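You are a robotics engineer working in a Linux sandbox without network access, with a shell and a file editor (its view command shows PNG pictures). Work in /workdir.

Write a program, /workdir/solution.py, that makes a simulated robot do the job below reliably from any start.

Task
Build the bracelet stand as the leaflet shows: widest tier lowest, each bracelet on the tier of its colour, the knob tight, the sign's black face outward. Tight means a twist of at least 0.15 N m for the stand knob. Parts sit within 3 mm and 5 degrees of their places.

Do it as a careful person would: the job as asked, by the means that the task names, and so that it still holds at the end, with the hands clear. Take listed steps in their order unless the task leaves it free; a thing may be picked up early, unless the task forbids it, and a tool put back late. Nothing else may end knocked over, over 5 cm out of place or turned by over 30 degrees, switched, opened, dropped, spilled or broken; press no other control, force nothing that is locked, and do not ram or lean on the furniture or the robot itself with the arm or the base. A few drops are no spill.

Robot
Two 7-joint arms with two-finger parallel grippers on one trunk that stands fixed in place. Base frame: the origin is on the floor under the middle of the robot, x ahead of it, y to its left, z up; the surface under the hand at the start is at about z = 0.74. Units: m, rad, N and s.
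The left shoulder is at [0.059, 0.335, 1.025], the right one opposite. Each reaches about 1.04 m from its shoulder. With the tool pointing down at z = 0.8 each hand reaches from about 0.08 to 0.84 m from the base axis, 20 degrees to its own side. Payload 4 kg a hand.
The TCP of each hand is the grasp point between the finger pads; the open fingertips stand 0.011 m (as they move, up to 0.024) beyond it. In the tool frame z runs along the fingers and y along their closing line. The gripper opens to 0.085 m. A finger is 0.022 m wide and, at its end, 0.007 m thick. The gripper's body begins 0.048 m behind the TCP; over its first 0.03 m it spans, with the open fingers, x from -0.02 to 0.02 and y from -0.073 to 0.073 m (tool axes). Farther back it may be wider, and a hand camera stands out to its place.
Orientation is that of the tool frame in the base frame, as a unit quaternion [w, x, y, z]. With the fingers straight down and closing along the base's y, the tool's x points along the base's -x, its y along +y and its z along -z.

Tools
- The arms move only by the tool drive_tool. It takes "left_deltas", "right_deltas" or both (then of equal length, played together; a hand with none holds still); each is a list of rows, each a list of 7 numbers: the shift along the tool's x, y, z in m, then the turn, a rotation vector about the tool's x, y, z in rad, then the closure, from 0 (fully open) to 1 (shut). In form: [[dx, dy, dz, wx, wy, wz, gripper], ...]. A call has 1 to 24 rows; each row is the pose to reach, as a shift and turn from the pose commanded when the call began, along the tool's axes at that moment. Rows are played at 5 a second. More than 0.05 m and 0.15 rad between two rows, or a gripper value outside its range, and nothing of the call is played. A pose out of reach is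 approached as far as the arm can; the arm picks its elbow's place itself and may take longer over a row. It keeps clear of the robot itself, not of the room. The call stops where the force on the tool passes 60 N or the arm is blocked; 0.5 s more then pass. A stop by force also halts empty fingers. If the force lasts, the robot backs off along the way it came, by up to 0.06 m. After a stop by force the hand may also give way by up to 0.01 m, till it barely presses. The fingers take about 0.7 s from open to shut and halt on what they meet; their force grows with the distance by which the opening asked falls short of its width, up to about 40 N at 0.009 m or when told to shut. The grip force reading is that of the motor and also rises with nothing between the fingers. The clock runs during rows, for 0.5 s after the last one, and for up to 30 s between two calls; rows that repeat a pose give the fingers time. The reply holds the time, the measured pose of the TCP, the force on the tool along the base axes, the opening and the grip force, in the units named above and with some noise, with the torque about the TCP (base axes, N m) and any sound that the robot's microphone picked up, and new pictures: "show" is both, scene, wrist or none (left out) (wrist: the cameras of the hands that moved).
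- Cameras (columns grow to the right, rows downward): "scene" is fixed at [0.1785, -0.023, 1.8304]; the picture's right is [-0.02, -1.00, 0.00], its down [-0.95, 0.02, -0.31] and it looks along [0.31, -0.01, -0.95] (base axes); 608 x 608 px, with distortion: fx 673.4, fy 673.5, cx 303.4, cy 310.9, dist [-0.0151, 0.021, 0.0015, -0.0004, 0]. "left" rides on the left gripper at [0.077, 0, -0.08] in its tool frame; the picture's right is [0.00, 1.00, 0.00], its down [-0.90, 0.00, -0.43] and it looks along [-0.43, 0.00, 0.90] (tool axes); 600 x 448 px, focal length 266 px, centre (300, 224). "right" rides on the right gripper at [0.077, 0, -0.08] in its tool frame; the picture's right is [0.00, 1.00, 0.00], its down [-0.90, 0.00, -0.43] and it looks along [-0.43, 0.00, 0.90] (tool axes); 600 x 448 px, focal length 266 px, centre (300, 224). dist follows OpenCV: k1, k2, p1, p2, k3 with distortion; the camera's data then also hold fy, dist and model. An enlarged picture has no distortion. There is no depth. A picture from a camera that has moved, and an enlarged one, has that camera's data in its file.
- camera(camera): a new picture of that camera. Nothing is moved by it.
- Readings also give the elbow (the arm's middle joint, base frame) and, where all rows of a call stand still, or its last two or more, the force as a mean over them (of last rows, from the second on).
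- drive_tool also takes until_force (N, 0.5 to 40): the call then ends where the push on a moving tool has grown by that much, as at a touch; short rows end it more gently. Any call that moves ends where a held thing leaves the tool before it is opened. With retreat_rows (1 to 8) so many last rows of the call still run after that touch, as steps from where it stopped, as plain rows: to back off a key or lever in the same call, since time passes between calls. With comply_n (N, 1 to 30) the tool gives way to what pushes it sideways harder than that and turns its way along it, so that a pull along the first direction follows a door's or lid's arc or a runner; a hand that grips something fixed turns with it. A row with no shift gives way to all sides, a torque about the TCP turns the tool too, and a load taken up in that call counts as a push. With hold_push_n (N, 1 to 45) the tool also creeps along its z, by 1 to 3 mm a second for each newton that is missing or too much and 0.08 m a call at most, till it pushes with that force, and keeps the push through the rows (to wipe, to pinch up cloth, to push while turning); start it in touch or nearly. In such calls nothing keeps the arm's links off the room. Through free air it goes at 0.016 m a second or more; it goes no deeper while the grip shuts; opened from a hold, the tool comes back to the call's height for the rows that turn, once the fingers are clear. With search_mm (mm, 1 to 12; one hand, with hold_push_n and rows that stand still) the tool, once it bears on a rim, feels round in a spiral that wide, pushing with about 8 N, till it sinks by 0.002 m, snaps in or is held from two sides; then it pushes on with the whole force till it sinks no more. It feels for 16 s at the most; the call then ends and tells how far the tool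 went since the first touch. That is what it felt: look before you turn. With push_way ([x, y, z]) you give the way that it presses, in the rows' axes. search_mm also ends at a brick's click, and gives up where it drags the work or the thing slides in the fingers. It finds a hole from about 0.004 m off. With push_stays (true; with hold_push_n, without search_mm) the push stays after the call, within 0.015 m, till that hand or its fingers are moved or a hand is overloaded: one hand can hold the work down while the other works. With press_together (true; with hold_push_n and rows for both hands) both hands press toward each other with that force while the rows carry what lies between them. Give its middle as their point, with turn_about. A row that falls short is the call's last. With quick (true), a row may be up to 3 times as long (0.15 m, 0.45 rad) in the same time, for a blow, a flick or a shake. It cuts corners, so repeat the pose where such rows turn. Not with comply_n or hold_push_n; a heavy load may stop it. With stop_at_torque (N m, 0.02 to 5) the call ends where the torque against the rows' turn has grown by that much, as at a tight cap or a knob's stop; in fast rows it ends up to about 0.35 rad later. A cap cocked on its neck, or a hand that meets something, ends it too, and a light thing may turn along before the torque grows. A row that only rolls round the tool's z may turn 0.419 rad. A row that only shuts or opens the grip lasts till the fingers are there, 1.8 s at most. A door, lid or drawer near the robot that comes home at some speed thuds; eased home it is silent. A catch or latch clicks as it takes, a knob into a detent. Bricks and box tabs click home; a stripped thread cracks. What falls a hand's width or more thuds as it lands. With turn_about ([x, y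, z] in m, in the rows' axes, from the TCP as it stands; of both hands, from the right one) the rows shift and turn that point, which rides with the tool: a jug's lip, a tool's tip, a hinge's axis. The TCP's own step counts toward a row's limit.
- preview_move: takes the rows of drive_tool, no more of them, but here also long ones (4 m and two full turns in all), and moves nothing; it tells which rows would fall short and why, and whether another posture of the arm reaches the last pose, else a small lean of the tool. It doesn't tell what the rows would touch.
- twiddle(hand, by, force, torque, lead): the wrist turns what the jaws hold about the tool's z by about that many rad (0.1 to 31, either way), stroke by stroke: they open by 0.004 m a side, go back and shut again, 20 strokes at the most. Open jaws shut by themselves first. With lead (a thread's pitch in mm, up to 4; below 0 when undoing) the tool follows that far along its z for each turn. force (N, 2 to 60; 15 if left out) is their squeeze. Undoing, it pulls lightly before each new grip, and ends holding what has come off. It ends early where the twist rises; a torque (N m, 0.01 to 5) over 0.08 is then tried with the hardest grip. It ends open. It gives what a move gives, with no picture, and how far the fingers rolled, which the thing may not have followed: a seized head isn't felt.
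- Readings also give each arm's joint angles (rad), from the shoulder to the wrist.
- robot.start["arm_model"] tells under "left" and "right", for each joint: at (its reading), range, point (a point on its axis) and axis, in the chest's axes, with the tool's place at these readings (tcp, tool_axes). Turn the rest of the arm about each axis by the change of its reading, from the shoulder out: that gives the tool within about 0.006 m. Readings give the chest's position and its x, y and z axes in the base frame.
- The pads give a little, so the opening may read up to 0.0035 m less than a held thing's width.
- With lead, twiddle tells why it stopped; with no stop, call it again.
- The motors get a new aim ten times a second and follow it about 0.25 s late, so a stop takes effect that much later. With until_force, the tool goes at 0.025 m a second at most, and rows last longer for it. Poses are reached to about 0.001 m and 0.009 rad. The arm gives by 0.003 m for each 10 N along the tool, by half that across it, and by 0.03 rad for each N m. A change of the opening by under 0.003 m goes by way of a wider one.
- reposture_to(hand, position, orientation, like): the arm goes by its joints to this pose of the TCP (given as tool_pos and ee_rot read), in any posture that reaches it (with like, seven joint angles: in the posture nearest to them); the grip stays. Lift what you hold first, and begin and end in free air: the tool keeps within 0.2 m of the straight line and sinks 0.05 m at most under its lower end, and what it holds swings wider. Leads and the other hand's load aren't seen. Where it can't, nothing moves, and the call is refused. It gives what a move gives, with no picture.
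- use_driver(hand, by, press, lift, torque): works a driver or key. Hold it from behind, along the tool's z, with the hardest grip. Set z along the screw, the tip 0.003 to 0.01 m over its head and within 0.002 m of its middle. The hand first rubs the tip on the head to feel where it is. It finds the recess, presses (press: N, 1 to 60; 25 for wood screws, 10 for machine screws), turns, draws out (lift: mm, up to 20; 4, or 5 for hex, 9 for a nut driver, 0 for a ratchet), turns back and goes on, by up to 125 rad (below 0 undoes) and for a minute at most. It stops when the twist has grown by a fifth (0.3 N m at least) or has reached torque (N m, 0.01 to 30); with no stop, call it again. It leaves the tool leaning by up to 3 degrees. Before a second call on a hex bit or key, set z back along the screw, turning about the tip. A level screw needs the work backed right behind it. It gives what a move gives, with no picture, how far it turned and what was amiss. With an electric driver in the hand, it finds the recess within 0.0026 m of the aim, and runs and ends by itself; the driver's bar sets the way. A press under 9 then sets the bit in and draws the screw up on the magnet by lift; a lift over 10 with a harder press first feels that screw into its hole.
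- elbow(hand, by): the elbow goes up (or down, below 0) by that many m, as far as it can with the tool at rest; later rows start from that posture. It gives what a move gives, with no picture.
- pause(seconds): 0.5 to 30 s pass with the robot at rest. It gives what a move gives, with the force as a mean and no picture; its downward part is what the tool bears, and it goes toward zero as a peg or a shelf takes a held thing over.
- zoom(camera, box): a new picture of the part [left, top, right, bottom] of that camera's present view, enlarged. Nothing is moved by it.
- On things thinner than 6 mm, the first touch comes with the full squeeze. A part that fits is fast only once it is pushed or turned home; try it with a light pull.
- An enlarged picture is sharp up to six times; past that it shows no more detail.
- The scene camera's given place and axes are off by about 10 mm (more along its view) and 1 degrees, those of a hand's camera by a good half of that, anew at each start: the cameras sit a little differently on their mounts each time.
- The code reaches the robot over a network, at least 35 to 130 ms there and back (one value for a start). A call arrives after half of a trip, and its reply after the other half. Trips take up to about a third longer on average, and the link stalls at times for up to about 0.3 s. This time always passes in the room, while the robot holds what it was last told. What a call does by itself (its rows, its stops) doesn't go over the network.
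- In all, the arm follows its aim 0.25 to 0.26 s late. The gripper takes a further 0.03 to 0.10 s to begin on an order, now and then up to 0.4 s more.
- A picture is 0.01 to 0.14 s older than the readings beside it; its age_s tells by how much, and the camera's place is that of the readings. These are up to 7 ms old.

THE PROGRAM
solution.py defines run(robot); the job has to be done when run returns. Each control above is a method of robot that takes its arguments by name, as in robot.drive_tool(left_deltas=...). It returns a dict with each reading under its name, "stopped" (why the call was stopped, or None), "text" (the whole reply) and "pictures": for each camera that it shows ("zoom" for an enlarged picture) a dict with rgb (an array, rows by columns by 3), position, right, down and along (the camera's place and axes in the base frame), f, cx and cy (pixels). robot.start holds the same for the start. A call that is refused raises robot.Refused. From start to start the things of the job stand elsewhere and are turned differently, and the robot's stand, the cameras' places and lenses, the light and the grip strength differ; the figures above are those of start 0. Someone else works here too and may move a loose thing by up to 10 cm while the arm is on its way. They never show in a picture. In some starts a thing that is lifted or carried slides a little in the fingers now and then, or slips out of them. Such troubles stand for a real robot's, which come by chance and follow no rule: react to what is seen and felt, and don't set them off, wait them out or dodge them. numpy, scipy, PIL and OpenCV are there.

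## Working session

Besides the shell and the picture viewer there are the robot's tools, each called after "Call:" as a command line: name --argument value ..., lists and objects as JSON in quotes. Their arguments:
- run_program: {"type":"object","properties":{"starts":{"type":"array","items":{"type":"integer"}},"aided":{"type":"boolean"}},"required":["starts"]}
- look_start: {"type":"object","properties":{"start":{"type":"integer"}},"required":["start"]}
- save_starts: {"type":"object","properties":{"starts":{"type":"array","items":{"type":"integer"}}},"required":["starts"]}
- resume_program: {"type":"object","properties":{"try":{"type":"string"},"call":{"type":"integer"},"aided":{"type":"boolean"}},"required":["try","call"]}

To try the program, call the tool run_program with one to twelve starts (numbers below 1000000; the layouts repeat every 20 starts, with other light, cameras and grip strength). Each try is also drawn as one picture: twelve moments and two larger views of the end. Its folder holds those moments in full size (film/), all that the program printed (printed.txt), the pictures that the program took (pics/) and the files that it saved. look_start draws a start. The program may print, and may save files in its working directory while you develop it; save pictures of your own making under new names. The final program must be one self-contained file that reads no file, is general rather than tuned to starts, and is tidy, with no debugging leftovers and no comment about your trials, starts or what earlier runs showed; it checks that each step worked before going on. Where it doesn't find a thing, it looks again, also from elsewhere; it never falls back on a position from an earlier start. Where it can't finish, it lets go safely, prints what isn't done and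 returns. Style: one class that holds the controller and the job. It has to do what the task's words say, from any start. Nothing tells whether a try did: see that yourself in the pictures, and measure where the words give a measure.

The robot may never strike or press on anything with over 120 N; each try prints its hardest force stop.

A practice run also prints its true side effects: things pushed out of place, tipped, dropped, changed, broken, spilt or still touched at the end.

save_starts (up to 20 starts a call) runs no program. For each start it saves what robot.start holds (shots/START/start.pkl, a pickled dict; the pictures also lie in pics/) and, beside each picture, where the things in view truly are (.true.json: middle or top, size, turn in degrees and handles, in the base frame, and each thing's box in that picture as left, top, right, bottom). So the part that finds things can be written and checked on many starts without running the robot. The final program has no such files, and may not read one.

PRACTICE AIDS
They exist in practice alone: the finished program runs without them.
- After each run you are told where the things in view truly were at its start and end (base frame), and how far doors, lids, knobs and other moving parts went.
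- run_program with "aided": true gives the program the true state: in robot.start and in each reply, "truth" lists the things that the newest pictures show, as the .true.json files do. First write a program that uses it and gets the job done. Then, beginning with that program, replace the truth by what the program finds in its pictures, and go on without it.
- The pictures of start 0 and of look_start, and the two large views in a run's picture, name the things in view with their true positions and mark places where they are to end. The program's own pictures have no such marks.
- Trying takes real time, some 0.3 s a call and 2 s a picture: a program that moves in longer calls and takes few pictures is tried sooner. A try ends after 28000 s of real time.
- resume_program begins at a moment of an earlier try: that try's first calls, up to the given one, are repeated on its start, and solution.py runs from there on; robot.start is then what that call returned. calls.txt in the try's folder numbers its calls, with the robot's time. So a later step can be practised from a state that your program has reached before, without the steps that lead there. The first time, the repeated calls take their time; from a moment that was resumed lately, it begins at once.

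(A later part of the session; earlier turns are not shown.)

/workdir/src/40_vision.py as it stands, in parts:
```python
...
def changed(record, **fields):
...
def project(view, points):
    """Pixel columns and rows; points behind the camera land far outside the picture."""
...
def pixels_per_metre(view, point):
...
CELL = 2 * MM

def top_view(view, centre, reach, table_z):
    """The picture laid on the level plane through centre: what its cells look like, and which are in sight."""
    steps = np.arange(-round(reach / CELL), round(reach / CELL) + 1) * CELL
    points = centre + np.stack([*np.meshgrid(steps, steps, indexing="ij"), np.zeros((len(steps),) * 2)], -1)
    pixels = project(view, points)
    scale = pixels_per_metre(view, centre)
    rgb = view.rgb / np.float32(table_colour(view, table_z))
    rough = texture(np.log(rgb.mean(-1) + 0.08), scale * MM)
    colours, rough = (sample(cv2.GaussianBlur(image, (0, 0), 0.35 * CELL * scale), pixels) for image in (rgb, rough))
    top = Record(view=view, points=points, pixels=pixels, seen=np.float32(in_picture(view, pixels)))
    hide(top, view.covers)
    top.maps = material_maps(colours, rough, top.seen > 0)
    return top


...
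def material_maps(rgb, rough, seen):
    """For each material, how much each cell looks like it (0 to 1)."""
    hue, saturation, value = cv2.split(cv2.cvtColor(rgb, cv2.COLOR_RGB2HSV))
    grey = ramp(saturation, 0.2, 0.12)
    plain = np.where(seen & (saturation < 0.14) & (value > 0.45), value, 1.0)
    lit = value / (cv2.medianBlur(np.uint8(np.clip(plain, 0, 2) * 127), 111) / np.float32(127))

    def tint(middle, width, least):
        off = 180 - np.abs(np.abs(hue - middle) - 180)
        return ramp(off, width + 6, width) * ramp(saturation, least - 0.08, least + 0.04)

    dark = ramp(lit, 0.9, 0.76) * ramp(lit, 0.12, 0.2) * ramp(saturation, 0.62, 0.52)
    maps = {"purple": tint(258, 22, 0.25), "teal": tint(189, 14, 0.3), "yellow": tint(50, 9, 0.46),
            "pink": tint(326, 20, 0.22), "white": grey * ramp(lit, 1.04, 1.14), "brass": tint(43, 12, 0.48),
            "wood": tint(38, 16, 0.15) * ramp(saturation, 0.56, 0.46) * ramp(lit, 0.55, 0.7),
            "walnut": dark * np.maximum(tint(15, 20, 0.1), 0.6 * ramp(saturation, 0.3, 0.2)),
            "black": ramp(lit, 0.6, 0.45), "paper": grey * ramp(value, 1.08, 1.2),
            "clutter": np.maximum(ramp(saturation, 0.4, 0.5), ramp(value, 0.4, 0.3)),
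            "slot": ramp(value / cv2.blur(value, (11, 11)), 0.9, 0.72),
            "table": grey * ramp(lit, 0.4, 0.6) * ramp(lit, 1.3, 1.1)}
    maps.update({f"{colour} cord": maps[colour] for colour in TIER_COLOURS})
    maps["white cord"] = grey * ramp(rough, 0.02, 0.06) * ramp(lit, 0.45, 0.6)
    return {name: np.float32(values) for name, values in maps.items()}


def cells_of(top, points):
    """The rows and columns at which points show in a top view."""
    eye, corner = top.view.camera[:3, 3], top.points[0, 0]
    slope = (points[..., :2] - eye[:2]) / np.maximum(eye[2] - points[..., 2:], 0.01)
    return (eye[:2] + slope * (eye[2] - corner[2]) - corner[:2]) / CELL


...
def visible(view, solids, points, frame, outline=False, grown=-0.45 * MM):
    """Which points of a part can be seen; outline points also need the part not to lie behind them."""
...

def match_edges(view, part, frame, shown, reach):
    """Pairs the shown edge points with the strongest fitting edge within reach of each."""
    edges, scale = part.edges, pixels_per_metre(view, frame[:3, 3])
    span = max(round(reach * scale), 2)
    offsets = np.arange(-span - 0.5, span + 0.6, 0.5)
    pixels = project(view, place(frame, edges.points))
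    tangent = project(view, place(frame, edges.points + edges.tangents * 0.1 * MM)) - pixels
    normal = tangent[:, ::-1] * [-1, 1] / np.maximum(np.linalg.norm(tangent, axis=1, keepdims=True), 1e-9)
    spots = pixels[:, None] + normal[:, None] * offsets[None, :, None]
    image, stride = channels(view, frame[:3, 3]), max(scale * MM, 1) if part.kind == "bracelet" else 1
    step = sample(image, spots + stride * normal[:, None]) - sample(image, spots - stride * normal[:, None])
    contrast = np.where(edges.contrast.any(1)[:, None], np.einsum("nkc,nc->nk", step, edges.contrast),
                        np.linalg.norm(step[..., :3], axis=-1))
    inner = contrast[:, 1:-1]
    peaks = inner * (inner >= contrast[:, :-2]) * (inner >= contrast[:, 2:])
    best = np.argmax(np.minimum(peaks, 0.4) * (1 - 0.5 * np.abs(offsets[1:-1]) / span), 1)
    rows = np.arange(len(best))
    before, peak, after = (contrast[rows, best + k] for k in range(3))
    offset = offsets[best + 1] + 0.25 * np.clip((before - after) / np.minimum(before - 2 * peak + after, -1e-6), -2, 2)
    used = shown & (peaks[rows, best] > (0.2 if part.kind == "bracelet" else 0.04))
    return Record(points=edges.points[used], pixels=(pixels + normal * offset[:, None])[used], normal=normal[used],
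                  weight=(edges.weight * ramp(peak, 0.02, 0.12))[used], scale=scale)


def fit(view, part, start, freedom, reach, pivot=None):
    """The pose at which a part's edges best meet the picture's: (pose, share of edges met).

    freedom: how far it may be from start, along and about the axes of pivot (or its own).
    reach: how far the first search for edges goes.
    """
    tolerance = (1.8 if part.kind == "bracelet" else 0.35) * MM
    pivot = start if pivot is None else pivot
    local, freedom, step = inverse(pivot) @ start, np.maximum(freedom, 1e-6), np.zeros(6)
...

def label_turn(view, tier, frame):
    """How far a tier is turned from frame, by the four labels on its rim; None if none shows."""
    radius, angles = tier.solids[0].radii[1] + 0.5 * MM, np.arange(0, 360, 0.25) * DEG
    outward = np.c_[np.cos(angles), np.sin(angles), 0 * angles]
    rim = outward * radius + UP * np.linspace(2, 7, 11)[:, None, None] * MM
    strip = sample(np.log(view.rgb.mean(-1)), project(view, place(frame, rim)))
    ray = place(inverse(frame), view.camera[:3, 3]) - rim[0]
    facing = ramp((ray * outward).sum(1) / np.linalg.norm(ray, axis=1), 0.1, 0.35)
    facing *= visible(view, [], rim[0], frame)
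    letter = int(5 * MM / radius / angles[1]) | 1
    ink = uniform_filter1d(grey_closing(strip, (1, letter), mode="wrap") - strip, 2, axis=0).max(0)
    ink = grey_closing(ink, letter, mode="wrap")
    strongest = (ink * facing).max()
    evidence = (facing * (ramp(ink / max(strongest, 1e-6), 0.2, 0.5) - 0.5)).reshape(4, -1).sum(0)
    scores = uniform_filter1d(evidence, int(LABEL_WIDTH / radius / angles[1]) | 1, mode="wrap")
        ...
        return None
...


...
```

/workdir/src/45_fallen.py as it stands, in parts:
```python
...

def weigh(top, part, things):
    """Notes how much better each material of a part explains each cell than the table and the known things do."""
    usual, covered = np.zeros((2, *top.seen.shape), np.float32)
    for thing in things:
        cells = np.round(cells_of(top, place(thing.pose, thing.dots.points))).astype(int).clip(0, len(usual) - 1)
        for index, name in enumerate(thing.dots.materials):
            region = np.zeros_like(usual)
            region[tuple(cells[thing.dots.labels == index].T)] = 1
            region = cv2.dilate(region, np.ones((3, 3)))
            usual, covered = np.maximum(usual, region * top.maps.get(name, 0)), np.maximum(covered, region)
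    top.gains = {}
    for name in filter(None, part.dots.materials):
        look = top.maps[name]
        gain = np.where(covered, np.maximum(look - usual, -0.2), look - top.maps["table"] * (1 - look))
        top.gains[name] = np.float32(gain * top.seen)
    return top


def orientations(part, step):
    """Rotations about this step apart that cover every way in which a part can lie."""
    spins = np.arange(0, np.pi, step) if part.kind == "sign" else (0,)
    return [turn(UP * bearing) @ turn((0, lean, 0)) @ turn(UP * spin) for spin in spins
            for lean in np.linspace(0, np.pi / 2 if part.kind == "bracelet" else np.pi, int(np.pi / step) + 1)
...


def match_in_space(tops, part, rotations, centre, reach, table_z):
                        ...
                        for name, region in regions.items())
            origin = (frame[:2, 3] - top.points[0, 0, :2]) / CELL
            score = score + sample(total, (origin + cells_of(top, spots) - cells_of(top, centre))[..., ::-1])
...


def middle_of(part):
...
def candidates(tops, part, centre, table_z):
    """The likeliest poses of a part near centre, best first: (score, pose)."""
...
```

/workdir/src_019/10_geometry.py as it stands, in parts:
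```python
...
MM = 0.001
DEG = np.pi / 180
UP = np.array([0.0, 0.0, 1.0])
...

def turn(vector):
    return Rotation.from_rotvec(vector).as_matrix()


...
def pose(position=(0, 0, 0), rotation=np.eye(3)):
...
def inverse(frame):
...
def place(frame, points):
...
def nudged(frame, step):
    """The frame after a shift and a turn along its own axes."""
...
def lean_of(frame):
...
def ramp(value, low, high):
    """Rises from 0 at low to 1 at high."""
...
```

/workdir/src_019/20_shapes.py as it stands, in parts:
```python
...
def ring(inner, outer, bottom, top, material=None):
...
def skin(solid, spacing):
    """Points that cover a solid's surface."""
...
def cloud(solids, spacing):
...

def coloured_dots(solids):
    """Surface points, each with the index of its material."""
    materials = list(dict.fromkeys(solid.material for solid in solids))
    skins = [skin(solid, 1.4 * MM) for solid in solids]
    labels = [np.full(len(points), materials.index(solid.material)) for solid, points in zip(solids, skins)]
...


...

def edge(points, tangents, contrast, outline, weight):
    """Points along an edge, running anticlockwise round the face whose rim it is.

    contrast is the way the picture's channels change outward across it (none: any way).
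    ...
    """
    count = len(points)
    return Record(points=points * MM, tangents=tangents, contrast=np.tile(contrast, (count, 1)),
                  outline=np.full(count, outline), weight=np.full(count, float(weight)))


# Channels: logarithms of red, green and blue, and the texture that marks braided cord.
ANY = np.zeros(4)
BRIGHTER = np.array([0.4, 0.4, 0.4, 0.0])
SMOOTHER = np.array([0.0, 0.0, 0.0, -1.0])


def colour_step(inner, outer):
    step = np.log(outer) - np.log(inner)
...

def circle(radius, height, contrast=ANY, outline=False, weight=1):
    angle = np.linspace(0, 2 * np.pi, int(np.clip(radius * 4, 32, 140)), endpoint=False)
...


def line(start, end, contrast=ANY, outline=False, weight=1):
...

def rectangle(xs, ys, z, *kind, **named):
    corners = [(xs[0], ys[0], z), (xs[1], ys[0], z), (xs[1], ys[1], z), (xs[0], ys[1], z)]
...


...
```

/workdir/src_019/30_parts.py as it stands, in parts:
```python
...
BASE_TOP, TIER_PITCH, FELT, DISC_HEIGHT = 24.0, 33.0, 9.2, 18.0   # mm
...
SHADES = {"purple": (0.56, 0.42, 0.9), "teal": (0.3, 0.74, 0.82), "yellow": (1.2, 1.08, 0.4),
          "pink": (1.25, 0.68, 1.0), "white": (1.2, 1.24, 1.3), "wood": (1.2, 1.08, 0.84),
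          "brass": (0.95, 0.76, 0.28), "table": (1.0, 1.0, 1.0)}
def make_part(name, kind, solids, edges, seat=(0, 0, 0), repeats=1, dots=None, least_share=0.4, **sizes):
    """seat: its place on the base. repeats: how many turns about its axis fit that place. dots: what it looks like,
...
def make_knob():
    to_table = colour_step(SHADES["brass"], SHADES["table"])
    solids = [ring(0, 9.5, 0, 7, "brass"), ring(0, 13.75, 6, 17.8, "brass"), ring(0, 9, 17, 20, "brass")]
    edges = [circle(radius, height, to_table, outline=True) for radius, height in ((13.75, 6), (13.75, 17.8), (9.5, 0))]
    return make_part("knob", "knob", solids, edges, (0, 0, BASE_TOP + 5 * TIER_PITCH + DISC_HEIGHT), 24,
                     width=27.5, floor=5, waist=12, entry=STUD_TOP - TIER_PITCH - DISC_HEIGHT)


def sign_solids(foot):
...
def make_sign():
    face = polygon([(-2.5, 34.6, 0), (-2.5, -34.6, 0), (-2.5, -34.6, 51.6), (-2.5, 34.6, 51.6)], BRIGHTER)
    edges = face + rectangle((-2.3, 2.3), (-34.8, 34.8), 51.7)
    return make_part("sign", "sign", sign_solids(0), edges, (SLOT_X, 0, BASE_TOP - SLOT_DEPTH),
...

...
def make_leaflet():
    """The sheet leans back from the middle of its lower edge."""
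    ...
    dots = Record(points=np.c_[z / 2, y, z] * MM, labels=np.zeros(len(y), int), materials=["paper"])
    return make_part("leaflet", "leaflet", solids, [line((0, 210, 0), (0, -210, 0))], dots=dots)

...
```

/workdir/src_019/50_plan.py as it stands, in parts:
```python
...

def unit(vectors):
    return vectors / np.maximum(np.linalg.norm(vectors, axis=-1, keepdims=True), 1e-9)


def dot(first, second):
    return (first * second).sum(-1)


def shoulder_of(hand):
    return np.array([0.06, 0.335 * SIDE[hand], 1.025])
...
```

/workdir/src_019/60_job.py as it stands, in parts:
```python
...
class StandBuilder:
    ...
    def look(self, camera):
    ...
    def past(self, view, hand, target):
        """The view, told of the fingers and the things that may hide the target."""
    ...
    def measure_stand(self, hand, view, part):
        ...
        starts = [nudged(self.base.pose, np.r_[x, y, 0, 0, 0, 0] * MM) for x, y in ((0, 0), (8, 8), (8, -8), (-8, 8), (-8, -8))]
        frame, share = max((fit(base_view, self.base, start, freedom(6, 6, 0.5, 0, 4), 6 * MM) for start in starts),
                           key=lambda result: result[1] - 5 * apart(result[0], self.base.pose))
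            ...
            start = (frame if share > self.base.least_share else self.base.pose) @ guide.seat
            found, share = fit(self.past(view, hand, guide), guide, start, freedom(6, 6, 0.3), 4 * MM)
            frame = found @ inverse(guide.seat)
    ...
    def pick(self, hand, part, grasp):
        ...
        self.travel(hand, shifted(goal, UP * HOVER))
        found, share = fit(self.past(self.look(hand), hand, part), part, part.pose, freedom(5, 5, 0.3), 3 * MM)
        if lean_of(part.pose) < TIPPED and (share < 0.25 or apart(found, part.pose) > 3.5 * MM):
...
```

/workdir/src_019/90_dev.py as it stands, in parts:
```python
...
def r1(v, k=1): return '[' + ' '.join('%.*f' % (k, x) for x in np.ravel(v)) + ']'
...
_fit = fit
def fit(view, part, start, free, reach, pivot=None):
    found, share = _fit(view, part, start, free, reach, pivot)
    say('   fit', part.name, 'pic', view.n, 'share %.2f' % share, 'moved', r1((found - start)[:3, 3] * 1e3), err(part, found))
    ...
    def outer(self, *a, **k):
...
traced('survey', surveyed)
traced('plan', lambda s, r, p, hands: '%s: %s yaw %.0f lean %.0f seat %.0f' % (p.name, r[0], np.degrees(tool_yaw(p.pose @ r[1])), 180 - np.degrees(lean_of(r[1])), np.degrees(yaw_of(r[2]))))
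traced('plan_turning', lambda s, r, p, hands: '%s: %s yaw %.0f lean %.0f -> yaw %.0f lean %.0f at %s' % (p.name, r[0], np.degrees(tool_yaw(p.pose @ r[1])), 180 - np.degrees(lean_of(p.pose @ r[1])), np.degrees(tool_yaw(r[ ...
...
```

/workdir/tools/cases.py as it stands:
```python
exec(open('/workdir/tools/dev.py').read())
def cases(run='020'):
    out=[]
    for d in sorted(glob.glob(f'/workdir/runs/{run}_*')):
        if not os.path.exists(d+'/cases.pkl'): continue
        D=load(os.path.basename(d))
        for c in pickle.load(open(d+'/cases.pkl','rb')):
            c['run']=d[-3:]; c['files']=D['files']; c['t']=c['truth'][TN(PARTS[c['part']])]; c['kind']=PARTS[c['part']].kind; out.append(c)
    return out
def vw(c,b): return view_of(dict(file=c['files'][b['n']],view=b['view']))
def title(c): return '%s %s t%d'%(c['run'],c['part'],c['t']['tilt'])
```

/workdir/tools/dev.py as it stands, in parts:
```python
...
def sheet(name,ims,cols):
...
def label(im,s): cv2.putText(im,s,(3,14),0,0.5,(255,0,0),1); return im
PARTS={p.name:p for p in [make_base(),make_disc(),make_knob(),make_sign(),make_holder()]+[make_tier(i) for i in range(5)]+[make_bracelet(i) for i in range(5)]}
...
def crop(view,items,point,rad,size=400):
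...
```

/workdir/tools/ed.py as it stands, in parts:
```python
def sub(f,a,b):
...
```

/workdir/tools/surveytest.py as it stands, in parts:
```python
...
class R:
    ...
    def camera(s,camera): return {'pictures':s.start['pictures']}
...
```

```bash
cd /workdir && cat > /tmp/e.py <<'E'
exec(open('/workdir/tools/ed.py').read())
import re
# shapes
sub('S','''def coloured_dots(solids):
    """Surface points, each with the index of its material."""
    materials = list(dict.fromkeys(solid.material for solid in solids))
    skins = [skin(solid, 1.4 * MM) for solid in solids]''','''def coloured_dots(solids, spacing=1.4 * MM):
    """Surface points, each with the index of its material."""
    materials = list(dict.fromkeys(solid.material for solid in solids))
    skins = [skin(solid, spacing) for solid in solids]''')
sub('S','''def edge(points, tangents, contrast, outline, weight):
    """Points along an edge, running anticlockwise round the face whose rim it is.
''','''def edge(points, tangents, face, contrast=ANY, outline=False, weight=1):
    """Points along an edge, running anticlockwise round the face (given by its normal) whose rim it is.
''')
sub('S','''    return Record(points=points * MM, tangents=tangents, contrast=np.tile(contrast, (count, 1)),
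                  outline=np.full(count, outline), weight=np.full(count, float(weight)))


# Channels: logarithms of red, green and blue, and the texture that marks braided cord.
ANY = np.zeros(4)
BRIGHTER = np.array([0.4, 0.4, 0.4, 0.0])
SMOOTHER = np.array([0.0, 0.0, 0.0, -1.0])
''','''    return Record(points=points * MM, tangents=tangents, face=np.tile(face, (count, 1)),
                  contrast=np.tile(contrast, (count, 1)), outline=np.full(count, outline),
                  weight=np.full(count, float(weight)))
''')
sub('S','''def edge(points''','''# Channels: logarithms of red, green and blue, and the texture that marks braided cord.
ANY = np.zeros(4)
BRIGHTER = np.array([0.4, 0.4, 0.4, 0.0])
SMOOTHER = np.array([0.0, 0.0, 0.0, -1.0])


def edge(points''')
s=open('/workdir/src/20_shapes.py').read()
a=s.index('def circle('); b=s.index('def rectangle(')
s=s[:a]+'''def circle(radius, height, *kind, **named):
    angle = np.linspace(0, 2 * np.pi, int(np.clip(radius * 4, 32, 140)), endpoint=False)
    cos, sin = np.cos(angle), np.sin(angle)
    return edge(np.c_[radius * cos, radius * sin, height + 0 * cos], np.c_[-sin, cos, 0 * cos], UP, *kind, **named)


def polygon(corners, *kind, **named):
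    corners = np.array(corners, float)
    sides = np.roll(corners, -1, 0) - corners
    edges = []
    for corner, side in zip(corners, sides):
        along = np.linspace(0.12, 0.88, int(np.clip(np.linalg.norm(side) / 1.5, 10, 40)))
        tangents = np.tile(unit(side), (len(along), 1))
        edges.append(edge(corner + np.outer(along, side), tangents, unit(np.cross(*sides[:2])), *kind, **named))
    return edges


'''+s[b:]
open('/workdir/src/20_shapes.py','w').write(s)
sub('P','''def unit(vectors):
    return vectors / np.maximum(np.linalg.norm(vectors, axis=-1, keepdims=True), 1e-9)


def dot(first, second):
    return (first * second).sum(-1)


''','')
sub('G','''def turn(vector):''','''def unit(vectors):
    return vectors / np.maximum(np.linalg.norm(vectors, axis=-1, keepdims=True), 1e-9)


def dot(first, second):
    return (first * second).sum(-1)


def turn(vector):''')
sub('T','''[line((0, 210, 0), (0, -210, 0))]''','''rectangle((0, 1), (-210, 210), 0)''')
sub('T','''    solids = [ring(0, 9.5, 0, 7, "brass"), ring(0, 13.75, 6, 17.8, "brass"), ring(0, 9, 17, 20, "brass")]
    edges = [circle(radius, height, to_table, outline=True) for radius, height in ((13.75, 6), (13.75, 17.8), (9.5, 0))]
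    return make_part("knob", "knob", solids, edges, (0, 0, BASE_TOP + 5 * TIER_PITCH + DISC_HEIGHT), 24,
                     width''','''    solids = [ring(0, 9.5, 0, 7, "brass"), ring(0, 13.75, 6, 17.8, "brass"), ring(0, 9, 17, 20, "brass")]
    edges = [circle(radius, height, to_table, outline=True) for radius, height in ((13.75, 6), (13.75, 17.8), (9.5, 0))]
    edges.append(circle(4.1, 0, BRIGHTER, weight=2))
    dots = coloured_dots([ring(4, 9.5, 0, 7, "brass"), ring(0, 4, 0, 1, "hole"), *solids[1:]], 0.5 * MM)
    return make_part("knob", "knob", solids, edges, (0, 0, BASE_TOP + 5 * TIER_PITCH + DISC_HEIGHT), 24, dots,
                     width''')
sub('T','''    face = polygon([(-2.5, 34.6, 0), (-2.5, -34.6, 0), (-2.5, -34.6, 51.6), (-2.5, 34.6, 51.6)], BRIGHTER)
    edges = face + rectangle((-2.3, 2.3), (-34.8, 34.8), 51.7)''','''    face = np.array([(-2.5, 34.6, 0), (-2.5, -34.6, 0), (-2.5, -34.6, 51.6), (-2.5, 34.6, 51.6)])
    edges = (polygon(face, BRIGHTER) + rectangle((-2.3, 2.3), (-34.8, 34.8), 51.7)
             + polygon(face * (-1, -1, 1), colour_step(SHADES["wood"], SHADES["table"]), outline=True))''')
# vision
sub('V','''def top_view(view, centre, reach, table_z):
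    """The picture laid on the level plane through centre: what its cells look like, and which are in sight."""
    steps = np.arange(-round(reach / CELL), round(reach / CELL) + 1) * CELL''','''def top_view(view, centre, reach, table_z, cell=CELL):
    """The picture laid on the level plane through centre: what its cells look like, and which are in sight."""
    steps = np.arange(-round(reach / cell), round(reach / cell) + 1) * cell''')
sub('V','0.35 * CELL * scale','0.35 * cell * scale')
sub('V','Record(view=view, points=points,','Record(view=view, cell=cell, points=points,')
sub('V','- corner[:2]) / CELL','- corner[:2]) / top.cell')
sub('V','top.points[0, 0, :2]) / CELL','top.points[0, 0, :2]) / top.cell')
sub('V','''            "table": grey''','''            "hole": ramp(value / cv2.blur(value, (19, 19)), 0.9, 0.6) * 2,
            "table": grey''')
sub('V','''    normal = tangent[:, ::-1] * [-1, 1] / np.maximum(np.linalg.norm(tangent, axis=1, keepdims=True), 1e-9)
''','''    facing = np.sign(dot(place(inverse(frame), view.camera[:3, 3]) - edges.points, edges.face))
    normal = unit(tangent[:, ::-1] * [-1, 1]) * facing[:, None]
''')
s=open('/workdir/src/40_vision.py').read()
a=s.index('def fit('); b=s.index('def label_turn(')
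s=s[:a]+'''def fit(views, part, start, freedom, reach, pivot=None):
    """The pose at which a part's edges best meet those in these views: (pose, share of edges met).

    freedom: how far it may be from start, along and about the axes of pivot (or its own).
    reach: how far the first search for edges goes.
    """
    tolerance = (1.8 if part.kind == "bracelet" else 0.35) * MM
    pivot = start if pivot is None else pivot
    local, freedom, step = inverse(pivot) @ start, np.maximum(freedom, 1e-6), np.zeros(6)

    def errors(trial):
        frame = nudged(pivot, trial) @ local
        return np.concatenate([dot(project(view, place(frame, match.points)) - match.pixels, match.normal) / match.scale
                               for view, match in zip(views, matches)])

    for span in np.geomspace(reach, 2 * tolerance, 4):
        matches = [match_edges(view, part, nudged(pivot, step) @ local, span) for view in views]
        weights, spread = np.concatenate([match.weight for match in matches]), max(span / 2, tolerance)
        if len(weights) < 15:
            return start, 0.0
        for _ in range(6):
            off = errors(step)
            slope = np.array([errors(step + d) - off for d in np.eye(6) * 1e-6]).T * 1e6
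            weight = weights / (1 + (off / spread) ** 2) ** 2 / (4 * spread) ** 2
            step -= np.linalg.solve((slope.T * weight) @ slope + np.diag(freedom ** -2.0),
                                    slope.T @ (weight * off) + step / freedom ** 2)
    met = np.abs(errors(step)) < tolerance + 0.5 / matches[0].scale
    possible = max(sum(match.possible for match in matches), 0.15 * part.edges.weight.sum())
    return nudged(pivot, step) @ local, weights[met].sum() / possible


'''+s[b:]
open('/workdir/src/40_vision.py','w').write(s)
sub('V','''def match_edges(view, part, frame, shown, reach):
    """Pairs the shown edge points with the strongest fitting edge within reach of each."""
    edges, scale = part.edges, pixels_per_metre(view, frame[:3, 3])
''','''def match_edges(view, part, frame, reach):
    """Pairs the edge points that show with the strongest fitting edge within reach of each."""
    edges, scale = part.edges, pixels_per_metre(view, frame[:3, 3])
    shown = visible(view, part.solids, edges.points, frame, edges.outline)
''')
sub('V','''[used], scale=scale)''','''[used], possible=edges.weight[shown].sum(), scale=scale)''')
s=open('/workdir/src/60_job.py').read()
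s=s.replace('fit(view,','fit([view],').replace('fit(base_view,','fit([base_view],').replace('fit(self.past(view, hand, guide),','fit([self.past(view, hand, guide)],').replace('fit(self.past(self.look(hand), hand, part),','fit([self.past(self.look(hand), hand, part)],')
open('/workdir/src/60_job.py','w').write(s); print(re.findall(r'fit\(.{12}',s))
sub('D','''def fit(view, part, start, free, reach, pivot=None):
    found, share = _fit(view, part, start, free, reach, pivot)''','''def fit(views, part, start, free, reach, pivot=None):
    found, share = _fit(views, part, start, free, reach, pivot); view = views[0]''')
s=open('/workdir/src/45_fallen.py').read().replace('/ CELL','/ top.cell')
open('/workdir/src/45_fallen.py','w').write(s)
E
python3 /tmp/e.py
cat > /tmp/six.py <<'E'
exec(open('/workdir/tools/cases.py').read())
import sys
PARTS['leaflet']=make_leaflet()
def known(c): return [changed(PARTS[n],pose=p) for n,p in c['poses'].items() if p is not None]
ims=[]; rng=np.random.default_rng(0)
for c in cases():
    if c['kind'] not in sys.argv[1]: continue
    part=PARTS[c['part']]; z=c['table_z']; th=known(c); t0=time.time()
    centre=np.array(c['t']['centre'])+rng.normal(0,0.008 if part.kind!='knob' else 0.004,3)
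    views=[vw(c,b) for b in c['views']]; zooms=[vw(c,b) for b in c['zooms']]
    cell=0.0007 if part.kind=='knob' else CELL
    tops=[weigh(top_view(v,centre,70*cell,z,cell),part,th) for v in views]
    res=candidates(tops,part,centre,z)
    fits=[fit(zooms if len(sys.argv)>3 else views,part,g,np.array([3*MM]*3+[8*DEG]*2+[8*DEG*(part.kind=='sign')]),3*MM,g@pose(middle_of(part))) for s,g in res]
    k=np.argmax([s*(1+sh) for (s,g),(f,sh) in zip(res,fits)]); f=fits[k][0]; e=place(f,middle_of(part))-c['t']['centre']
    print(title(c).ljust(24),'err',r1(e*1e3,0),'lean %.0f'%np.degrees(lean_of(f)),'|',*['%.0f/%.0f>%.2f/%.0f'%(s,np.degrees(lean_of(g)),sh,np.degrees(lean_of(h))) for (s,g),(h,sh) in zip(res,fits)],'%.0fs'%(time.time()-t0),flush=True)
    for v in views: ims.append(label(crop(v,[(part,f,(0,255,0))],np.array(c['t']['centre']),1.5*np.abs(part.cloud[:,:2]).max()+0.008,200),title(c)))
sheet(sys.argv[2],ims,9)
E
(python3 /tmp/six.py knob,disc /tmp/a.png > /tmp/o1.txt 2>&1 &  python3 /tmp/six.py tier /tmp/b.png > /tmp/o2.txt 2>&1; wait); sort -k2,2 /tmp/o1.txt; sort -k2,2 /tmp/o2.txt
```

```text
['fit([view], part', 'fit([view], part', 'fit([base_view],', 'fit([self.past(v', 'fit([view], part', 'fit([self.past(s', 'fit([view], part']
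200 knob t180            err [-0 1 1] lean 177 | 4594/178>0.75/177 4127/2>0.61/1 3721/45>0.34/44 3672/88>0.38/85 7s
201 knob t0              err [-0 1 0] lean 4 | 4406/3>0.45/4 4204/157>0.28/157 4136/160>0.24/158 4083/44>0.47/41 8s
202 knob t180            err [2 0 1] lean 175 | 4823/174>0.72/175 4445/0>0.55/3 4163/55>0.39/53 4071/84>0.30/83 9s
203 knob t0              err [1 1 1] lean 7 | 4536/3>0.57/7 4294/47>0.55/42 4250/90>0.44/88 4202/90>0.36/90 8s
205 knob t154            err [0 1 1] lean 147 | 3361/149>0.58/147 3155/58>0.43/59 3103/6>0.39/5 3066/85>0.34/83 9s
207 knob t0              err [-1 0 2] lean 43 | 4141/2>0.39/2 3932/47>0.50/43 3877/152>0.26/152 3853/80>0.43/83 7s
208 knob t0              err [-0 -1 -0] lean 7 | 4194/2>0.50/1 4190/5>0.53/7 4179/80>0.52/82 4167/82>0.50/83 8s
209 knob t84             err [-0 1 -0] lean 79 | 3658/80>0.47/79 3446/90>0.26/93 3381/49>0.40/46 3359/39>0.30/39 7s
210 knob t0              err [-0 -1 1] lean 84 | 4132/84>0.47/84 4101/13>0.45/14 4080/80>0.45/79 3955/94>0.37/95 8s
211 knob t0              err [-0 0 -0] lean 5 | 4484/2>0.56/5 4484/2>0.55/5 4202/151>0.31/153 4166/152>0.30/153 8s
213 knob t0              err [-1 -0 2] lean 80 | 3882/5>0.49/1 3877/4>0.47/2 3873/78>0.49/80 3869/82>0.51/80 10s
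214 knob t0              err [0 -0 2] lean 34 | 4316/86>0.49/85 4292/4>0.48/4 4264/32>0.53/34 4196/94>0.36/93 9s
200 top disc t20         err [1 -0 -0] lean 21 | 3048/17>0.67/21 2954/168>0.33/164 2945/158>0.45/159 2941/159>0.46/159 6s
201 top disc t0          err [-17 4 -3] lean 19 | 1122/21>0.17/19 1084/174>0.06/172 1058/172>0.13/171 1044/16>0.11/13 6s
202 top disc t10         err [15 -8 1] lean 19 | 800/20>0.22/19 799/161>0.20/161 793/165>0.14/164 784/33>0.16/34 7s
203 top disc t0          err [0 1 -0] lean 0 | 81/175>0.37/174 78/11>0.38/7 77/2>0.60/0 65/37>0.14/35 6s
205 top disc t30         err [-0 1 -0] lean 29 | 2612/25>0.59/29 2610/157>0.29/157 2505/164>0.25/163 2401/14>0.17/14 6s
207 top disc t7          err [1 -1 -1] lean 7 | 2299/166>0.26/170 2256/5>0.39/7 2252/17>0.31/13 2100/29>0.17/29 7s
208 top disc t0          err [0 1 -12] lean 179 | 1059/180>0.76/179 1048/0>0.72/0 958/161>0.25/164 949/19>0.23/14 6s
209 top disc t22         err [0 0 -1] lean 22 | 2175/16>0.50/21 2172/170>0.22/172 2121/23>0.59/22 2091/156>0.47/158 5s
210 top disc t35         err [-0 -0 -1] lean 35 | 2518/32>0.76/35 2492/152>0.37/151 2242/174>0.32/169 2178/4>0.18/7 6s
211 top disc t14         err [0 -0 0] lean 14 | 3335/13>0.84/14 3133/176>0.69/166 2913/160>0.35/161 2897/160>0.34/162 7s
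214 top disc t34         err [-4 9 -16] lean 161 | 2919/161>0.33/161 2910/161>0.33/162 2885/23>0.26/23 2661/10>0.22/6 5s
201 pink tier t13        err [-0 -0 -1] lean 13 | 3532/13>0.94/13 3021/19>0.96/13 3005/20>0.96/13 2415/20>0.27/17 10s
202 pink tier t31        err [-0 -0 -1] lean 31 | 3049/31>0.94/31 3048/33>0.95/31 2736/30>0.95/32 2460/26>0.27/25 10s
203 pink tier t0         err [1 -0 0] lean 1 | 3216/2>0.87/1 1597/20>0.12/20 18/125>0.06/126 -0/30>0.03/31 9s
207 pink tier t23        err [-0 0 0] lean 24 | 2414/23>0.80/24 2364/25>0.80/24 2191/27>0.79/24 1914/6>0.37/14 9s
208 pink tier t12        err [-0 0 -1] lean 12 | 2799/15>0.92/12 2628/6>0.91/11 2575/25>0.94/12 2403/20>0.42/12 8s
211 pink tier t14        err [0 0 -0] lean 14 | 2740/14>0.95/14 2523/19>0.95/14 2313/20>0.96/14 2210/20>0.94/14 9s
213 pink tier t18        err [-0 0 -1] lean 19 | 3362/19>0.88/19 2909/25>0.87/19 2896/8>0.88/19 2648/25>0.81/18 8s
200 purple tier t30      err [0 -1 -1] lean 31 | 3205/26>0.96/31 2911/30>0.96/31 2633/30>0.96/31 2563/10>0.21/8 13s
203 purple tier t11      err [0 0 -0] lean 12 | 4715/10>0.87/12 3755/20>0.77/12 3388/19>0.22/17 3112/20>0.19/20 13s
205 purple tier t14      err [0 0 -1] lean 14 | 4104/13>0.97/14 3276/19>0.97/14 3154/19>0.97/14 -0/30>0.02/31 12s
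207 purple tier t0       err [0 1 0] lean 0 | 3728/0>0.98/0 2647/19>0.62/5 2632/20>0.25/16 2532/19>0.42/10 12s
209 purple tier t29      err [-0 -0 -0] lean 30 | 3209/19>0.93/30 2893/12>0.28/16 2694/30>0.94/30 2465/30>0.28/29 10s
210 purple tier t19      err [-0 -0 -1] lean 19 | 3616/13>0.82/19 3316/7>0.60/17 1952/20>0.10/18 642/155>0.10/156 9s
211 purple tier t27      err [1 -0 -1] lean 27 | 2938/16>0.99/27 2862/30>0.99/27 2261/4>0.11/3 1008/45>0.10/44 12s
214 purple tier t4       err [-0 1 -1] lean 4 | 3833/3>0.95/4 3083/20>0.95/4 3081/20>0.95/4 2693/19>0.33/13 11s
200 teal tier t14        err [-0 0 -2] lean 14 | 3595/13>0.73/14 3088/19>0.71/15 2795/20>0.65/14 2665/20>0.70/13 10s
203 teal tier t11        err [-0 0 -0] lean 10 | 3758/9>0.74/10 2947/19>0.71/12 2765/19>0.26/16 2458/20>0.16/17 12s
213 teal tier t13        err [-0 0 -0] lean 11 | 3470/13>0.57/11 3073/19>0.53/13 2887/19>0.55/14 2298/20>0.22/21 11s
200 white tier t3        err [-0 -0 0] lean 4 | 1596/4>0.81/4 1220/19>0.27/16 1174/19>0.29/19 1163/20>0.28/19 8s
202 white tier t0        err [0 -0 -2] lean 0 | 1527/4>0.67/0 1269/19>0.33/15 1241/20>0.30/17 1233/20>0.31/17 9s
205 white tier t126      err [0 -0 -0] lean 125 | 3085/126>0.60/125 2699/131>0.12/132 2631/131>0.12/132 1567/90>0.03/90 8s
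207 white tier t92       err [-3 5 -2] lean 99 | 474/102>0.27/99 413/107>0.12/108 162/47>0.05/50 8/45>0.04/45 10s
208 white tier t22       err [-0 -0 -1] lean 23 | 1443/25>0.88/23 1374/26>0.88/23 1322/26>0.88/23 1025/16>0.33/16 8s
210 white tier t28       err [-0 -0 -1] lean 29 | 636/30>0.73/29 130/22>0.11/23 -0/30>0.04/28 -0/30>0.03/31 8s
211 white tier t48       err [-2 0 -4] lean 72 | 271/74>0.17/72 -0/37>0.07/39 -0/30>0.06/30 -0/30>0.04/31 9s
201 yellow tier t50      err [-0 -0 -0] lean 51 | 2837/51>0.82/51 2341/42>0.81/51 2005/35>0.21/35 877/39>0.13/39 10s
202 yellow tier t7       err [0 -0 0] lean 6 | 3407/6>0.82/6 3037/19>0.83/7 2720/19>0.35/9 2681/20>0.24/17 10s
208 yellow tier t145     err [0 -0 0] lean 144 | 4448/142>0.40/144 4442/143>0.42/144 4211/149>0.46/147 3719/150>0.24/151 8s
213 yellow tier t36      err [0 0 -0] lean 36 | 3182/35>0.94/36 2876/42>0.94/36 2867/30>0.93/36 2278/26>0.23/27 12s
214 yellow tier t25      err [-0 -0 -1] lean 26 | 3472/25>0.81/26 3405/27>0.81/26 2999/30>0.48/25 2927/24>0.70/25 9s
```

```bash
cd /workdir && python3 - <<'E'
s=open('/workdir/src/45_fallen.py').read()
a=s.index('def weigh'); b=s.index('def orientations')
s=s[:a]+'''def weigh(top, part, things):
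    """Notes how much better each material of a part explains each cell than the table and the known things do."""
    def region(points):
        image = np.zeros_like(top.seen)
        image[tuple(np.round(cells_of(top, points)).astype(int).clip(0, len(image) - 1).T)] = 1
        return cv2.dilate(image, np.ones((int(2 * MM / top.cell) * 2 + 1,) * 2))

    usual, in_front = np.zeros((2, *top.seen.shape))
    for thing in things:
        points = place(thing.pose, thing.dots.points)
        in_front = np.maximum(in_front, region(points[points[:, 2] > top.points[0, 0, 2]]))
        for index, name in enumerate(thing.dots.materials):
            usual = np.maximum(usual, region(points[thing.dots.labels == index]) * top.maps.get(name, 0))
    top.gains = {}
    for name in filter(None, part.dots.materials):
        look, table = top.maps[name], top.maps["table"] * (name != "white")
        gain = look - np.maximum(usual, table * (1 - look))
        top.gains[name] = np.float32(np.maximum(gain, 0.8 * in_front - 1) * top.seen)
    return top


'''+s[b:]
open('/workdir/src/45_fallen.py','w').write(s)
E
cat > /tmp/kz.py <<'E'
exec(open('/workdir/tools/cases.py').read())
ims=[]
for c in cases():
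    if title(c) in ('209 knob t84','200 knob t180','203 knob t0'):
        for b in c['zooms']:
            v=vw(c,b); k=PARTS['knob']; t=c['t']
            f=pose(np.array(t['centre'])-UP*0.0105) if t['tilt']==0 else pose(np.array(t['centre'])+UP*0.0105,turn((0,np.pi,0)))
            if t['tilt']!=84: f=fit([vw(c,b) for b in c['zooms']],k,f,freedom(2,2,1),3*MM)[0]
            ims.append(crop(v,[(k,f,(0,255,0))]*(t['tilt']!=84),np.array(t['centre']),0.02,400))
sheet('/tmp/a.png',ims,3)
E
python3 /tmp/kz.py
```

```text
(no output)
```

View /tmp/a.png

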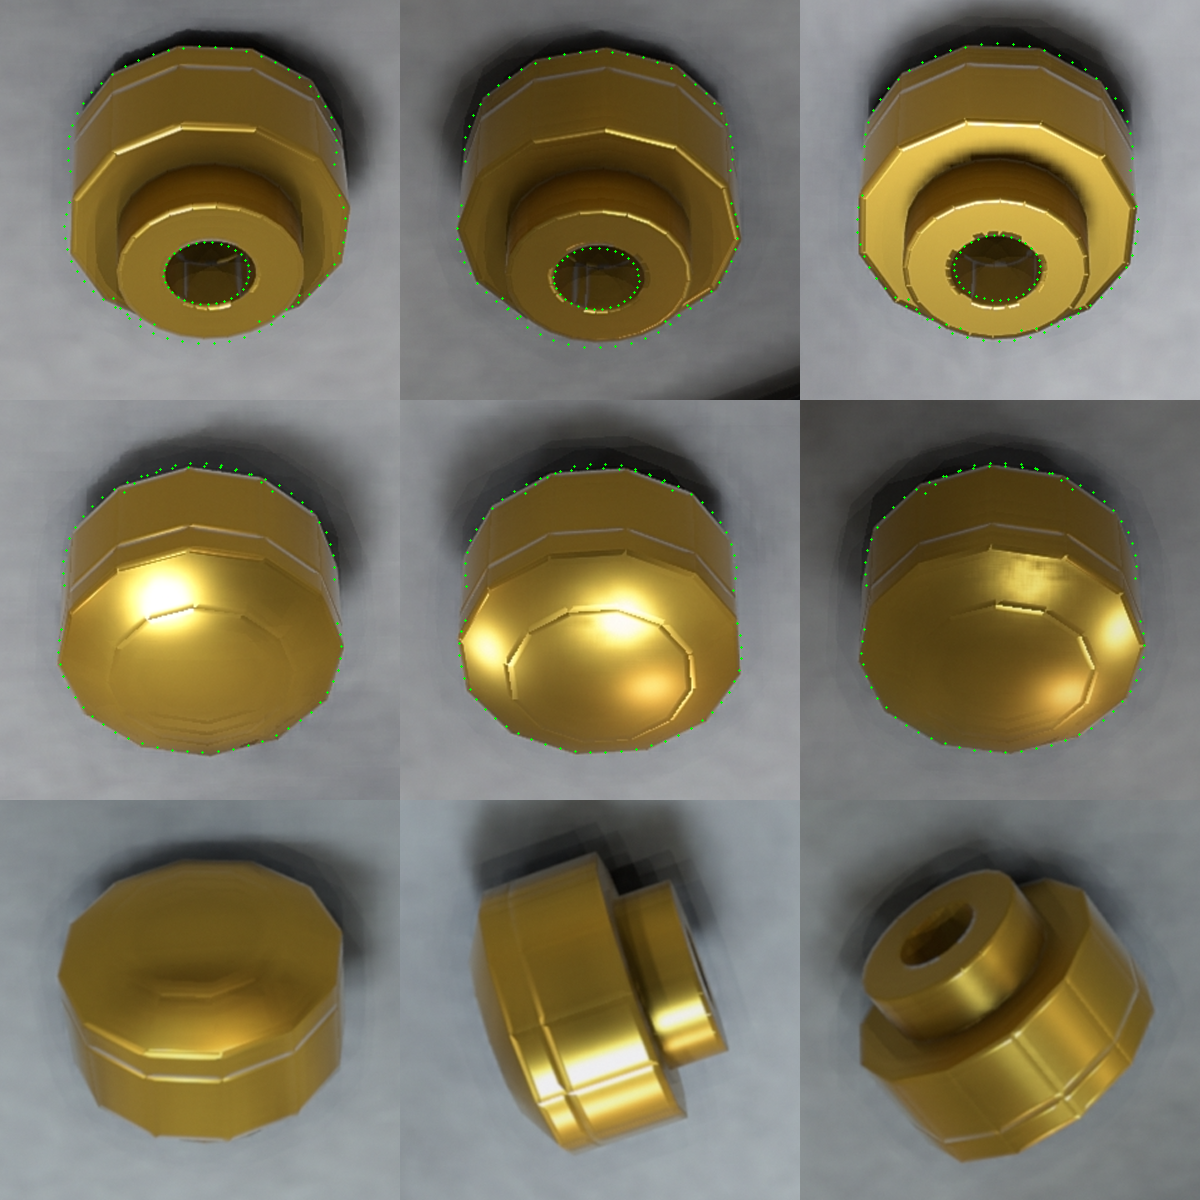

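```bash
cd /workdir && ls && wc -l src/*.py
```

```text
exp
pics
runs
shots
solution.py
src
src_018
src_019
src_before_peck
start0
tools
  107 src/10_geometry.py
   98 src/20_shapes.py
  140 src/30_parts.py
  333 src/40_vision.py
   71 src/45_fallen.py
  232 src/50_plan.py
  672 src/60_job.py
  120 src/90_dev.py
 1773 total
```

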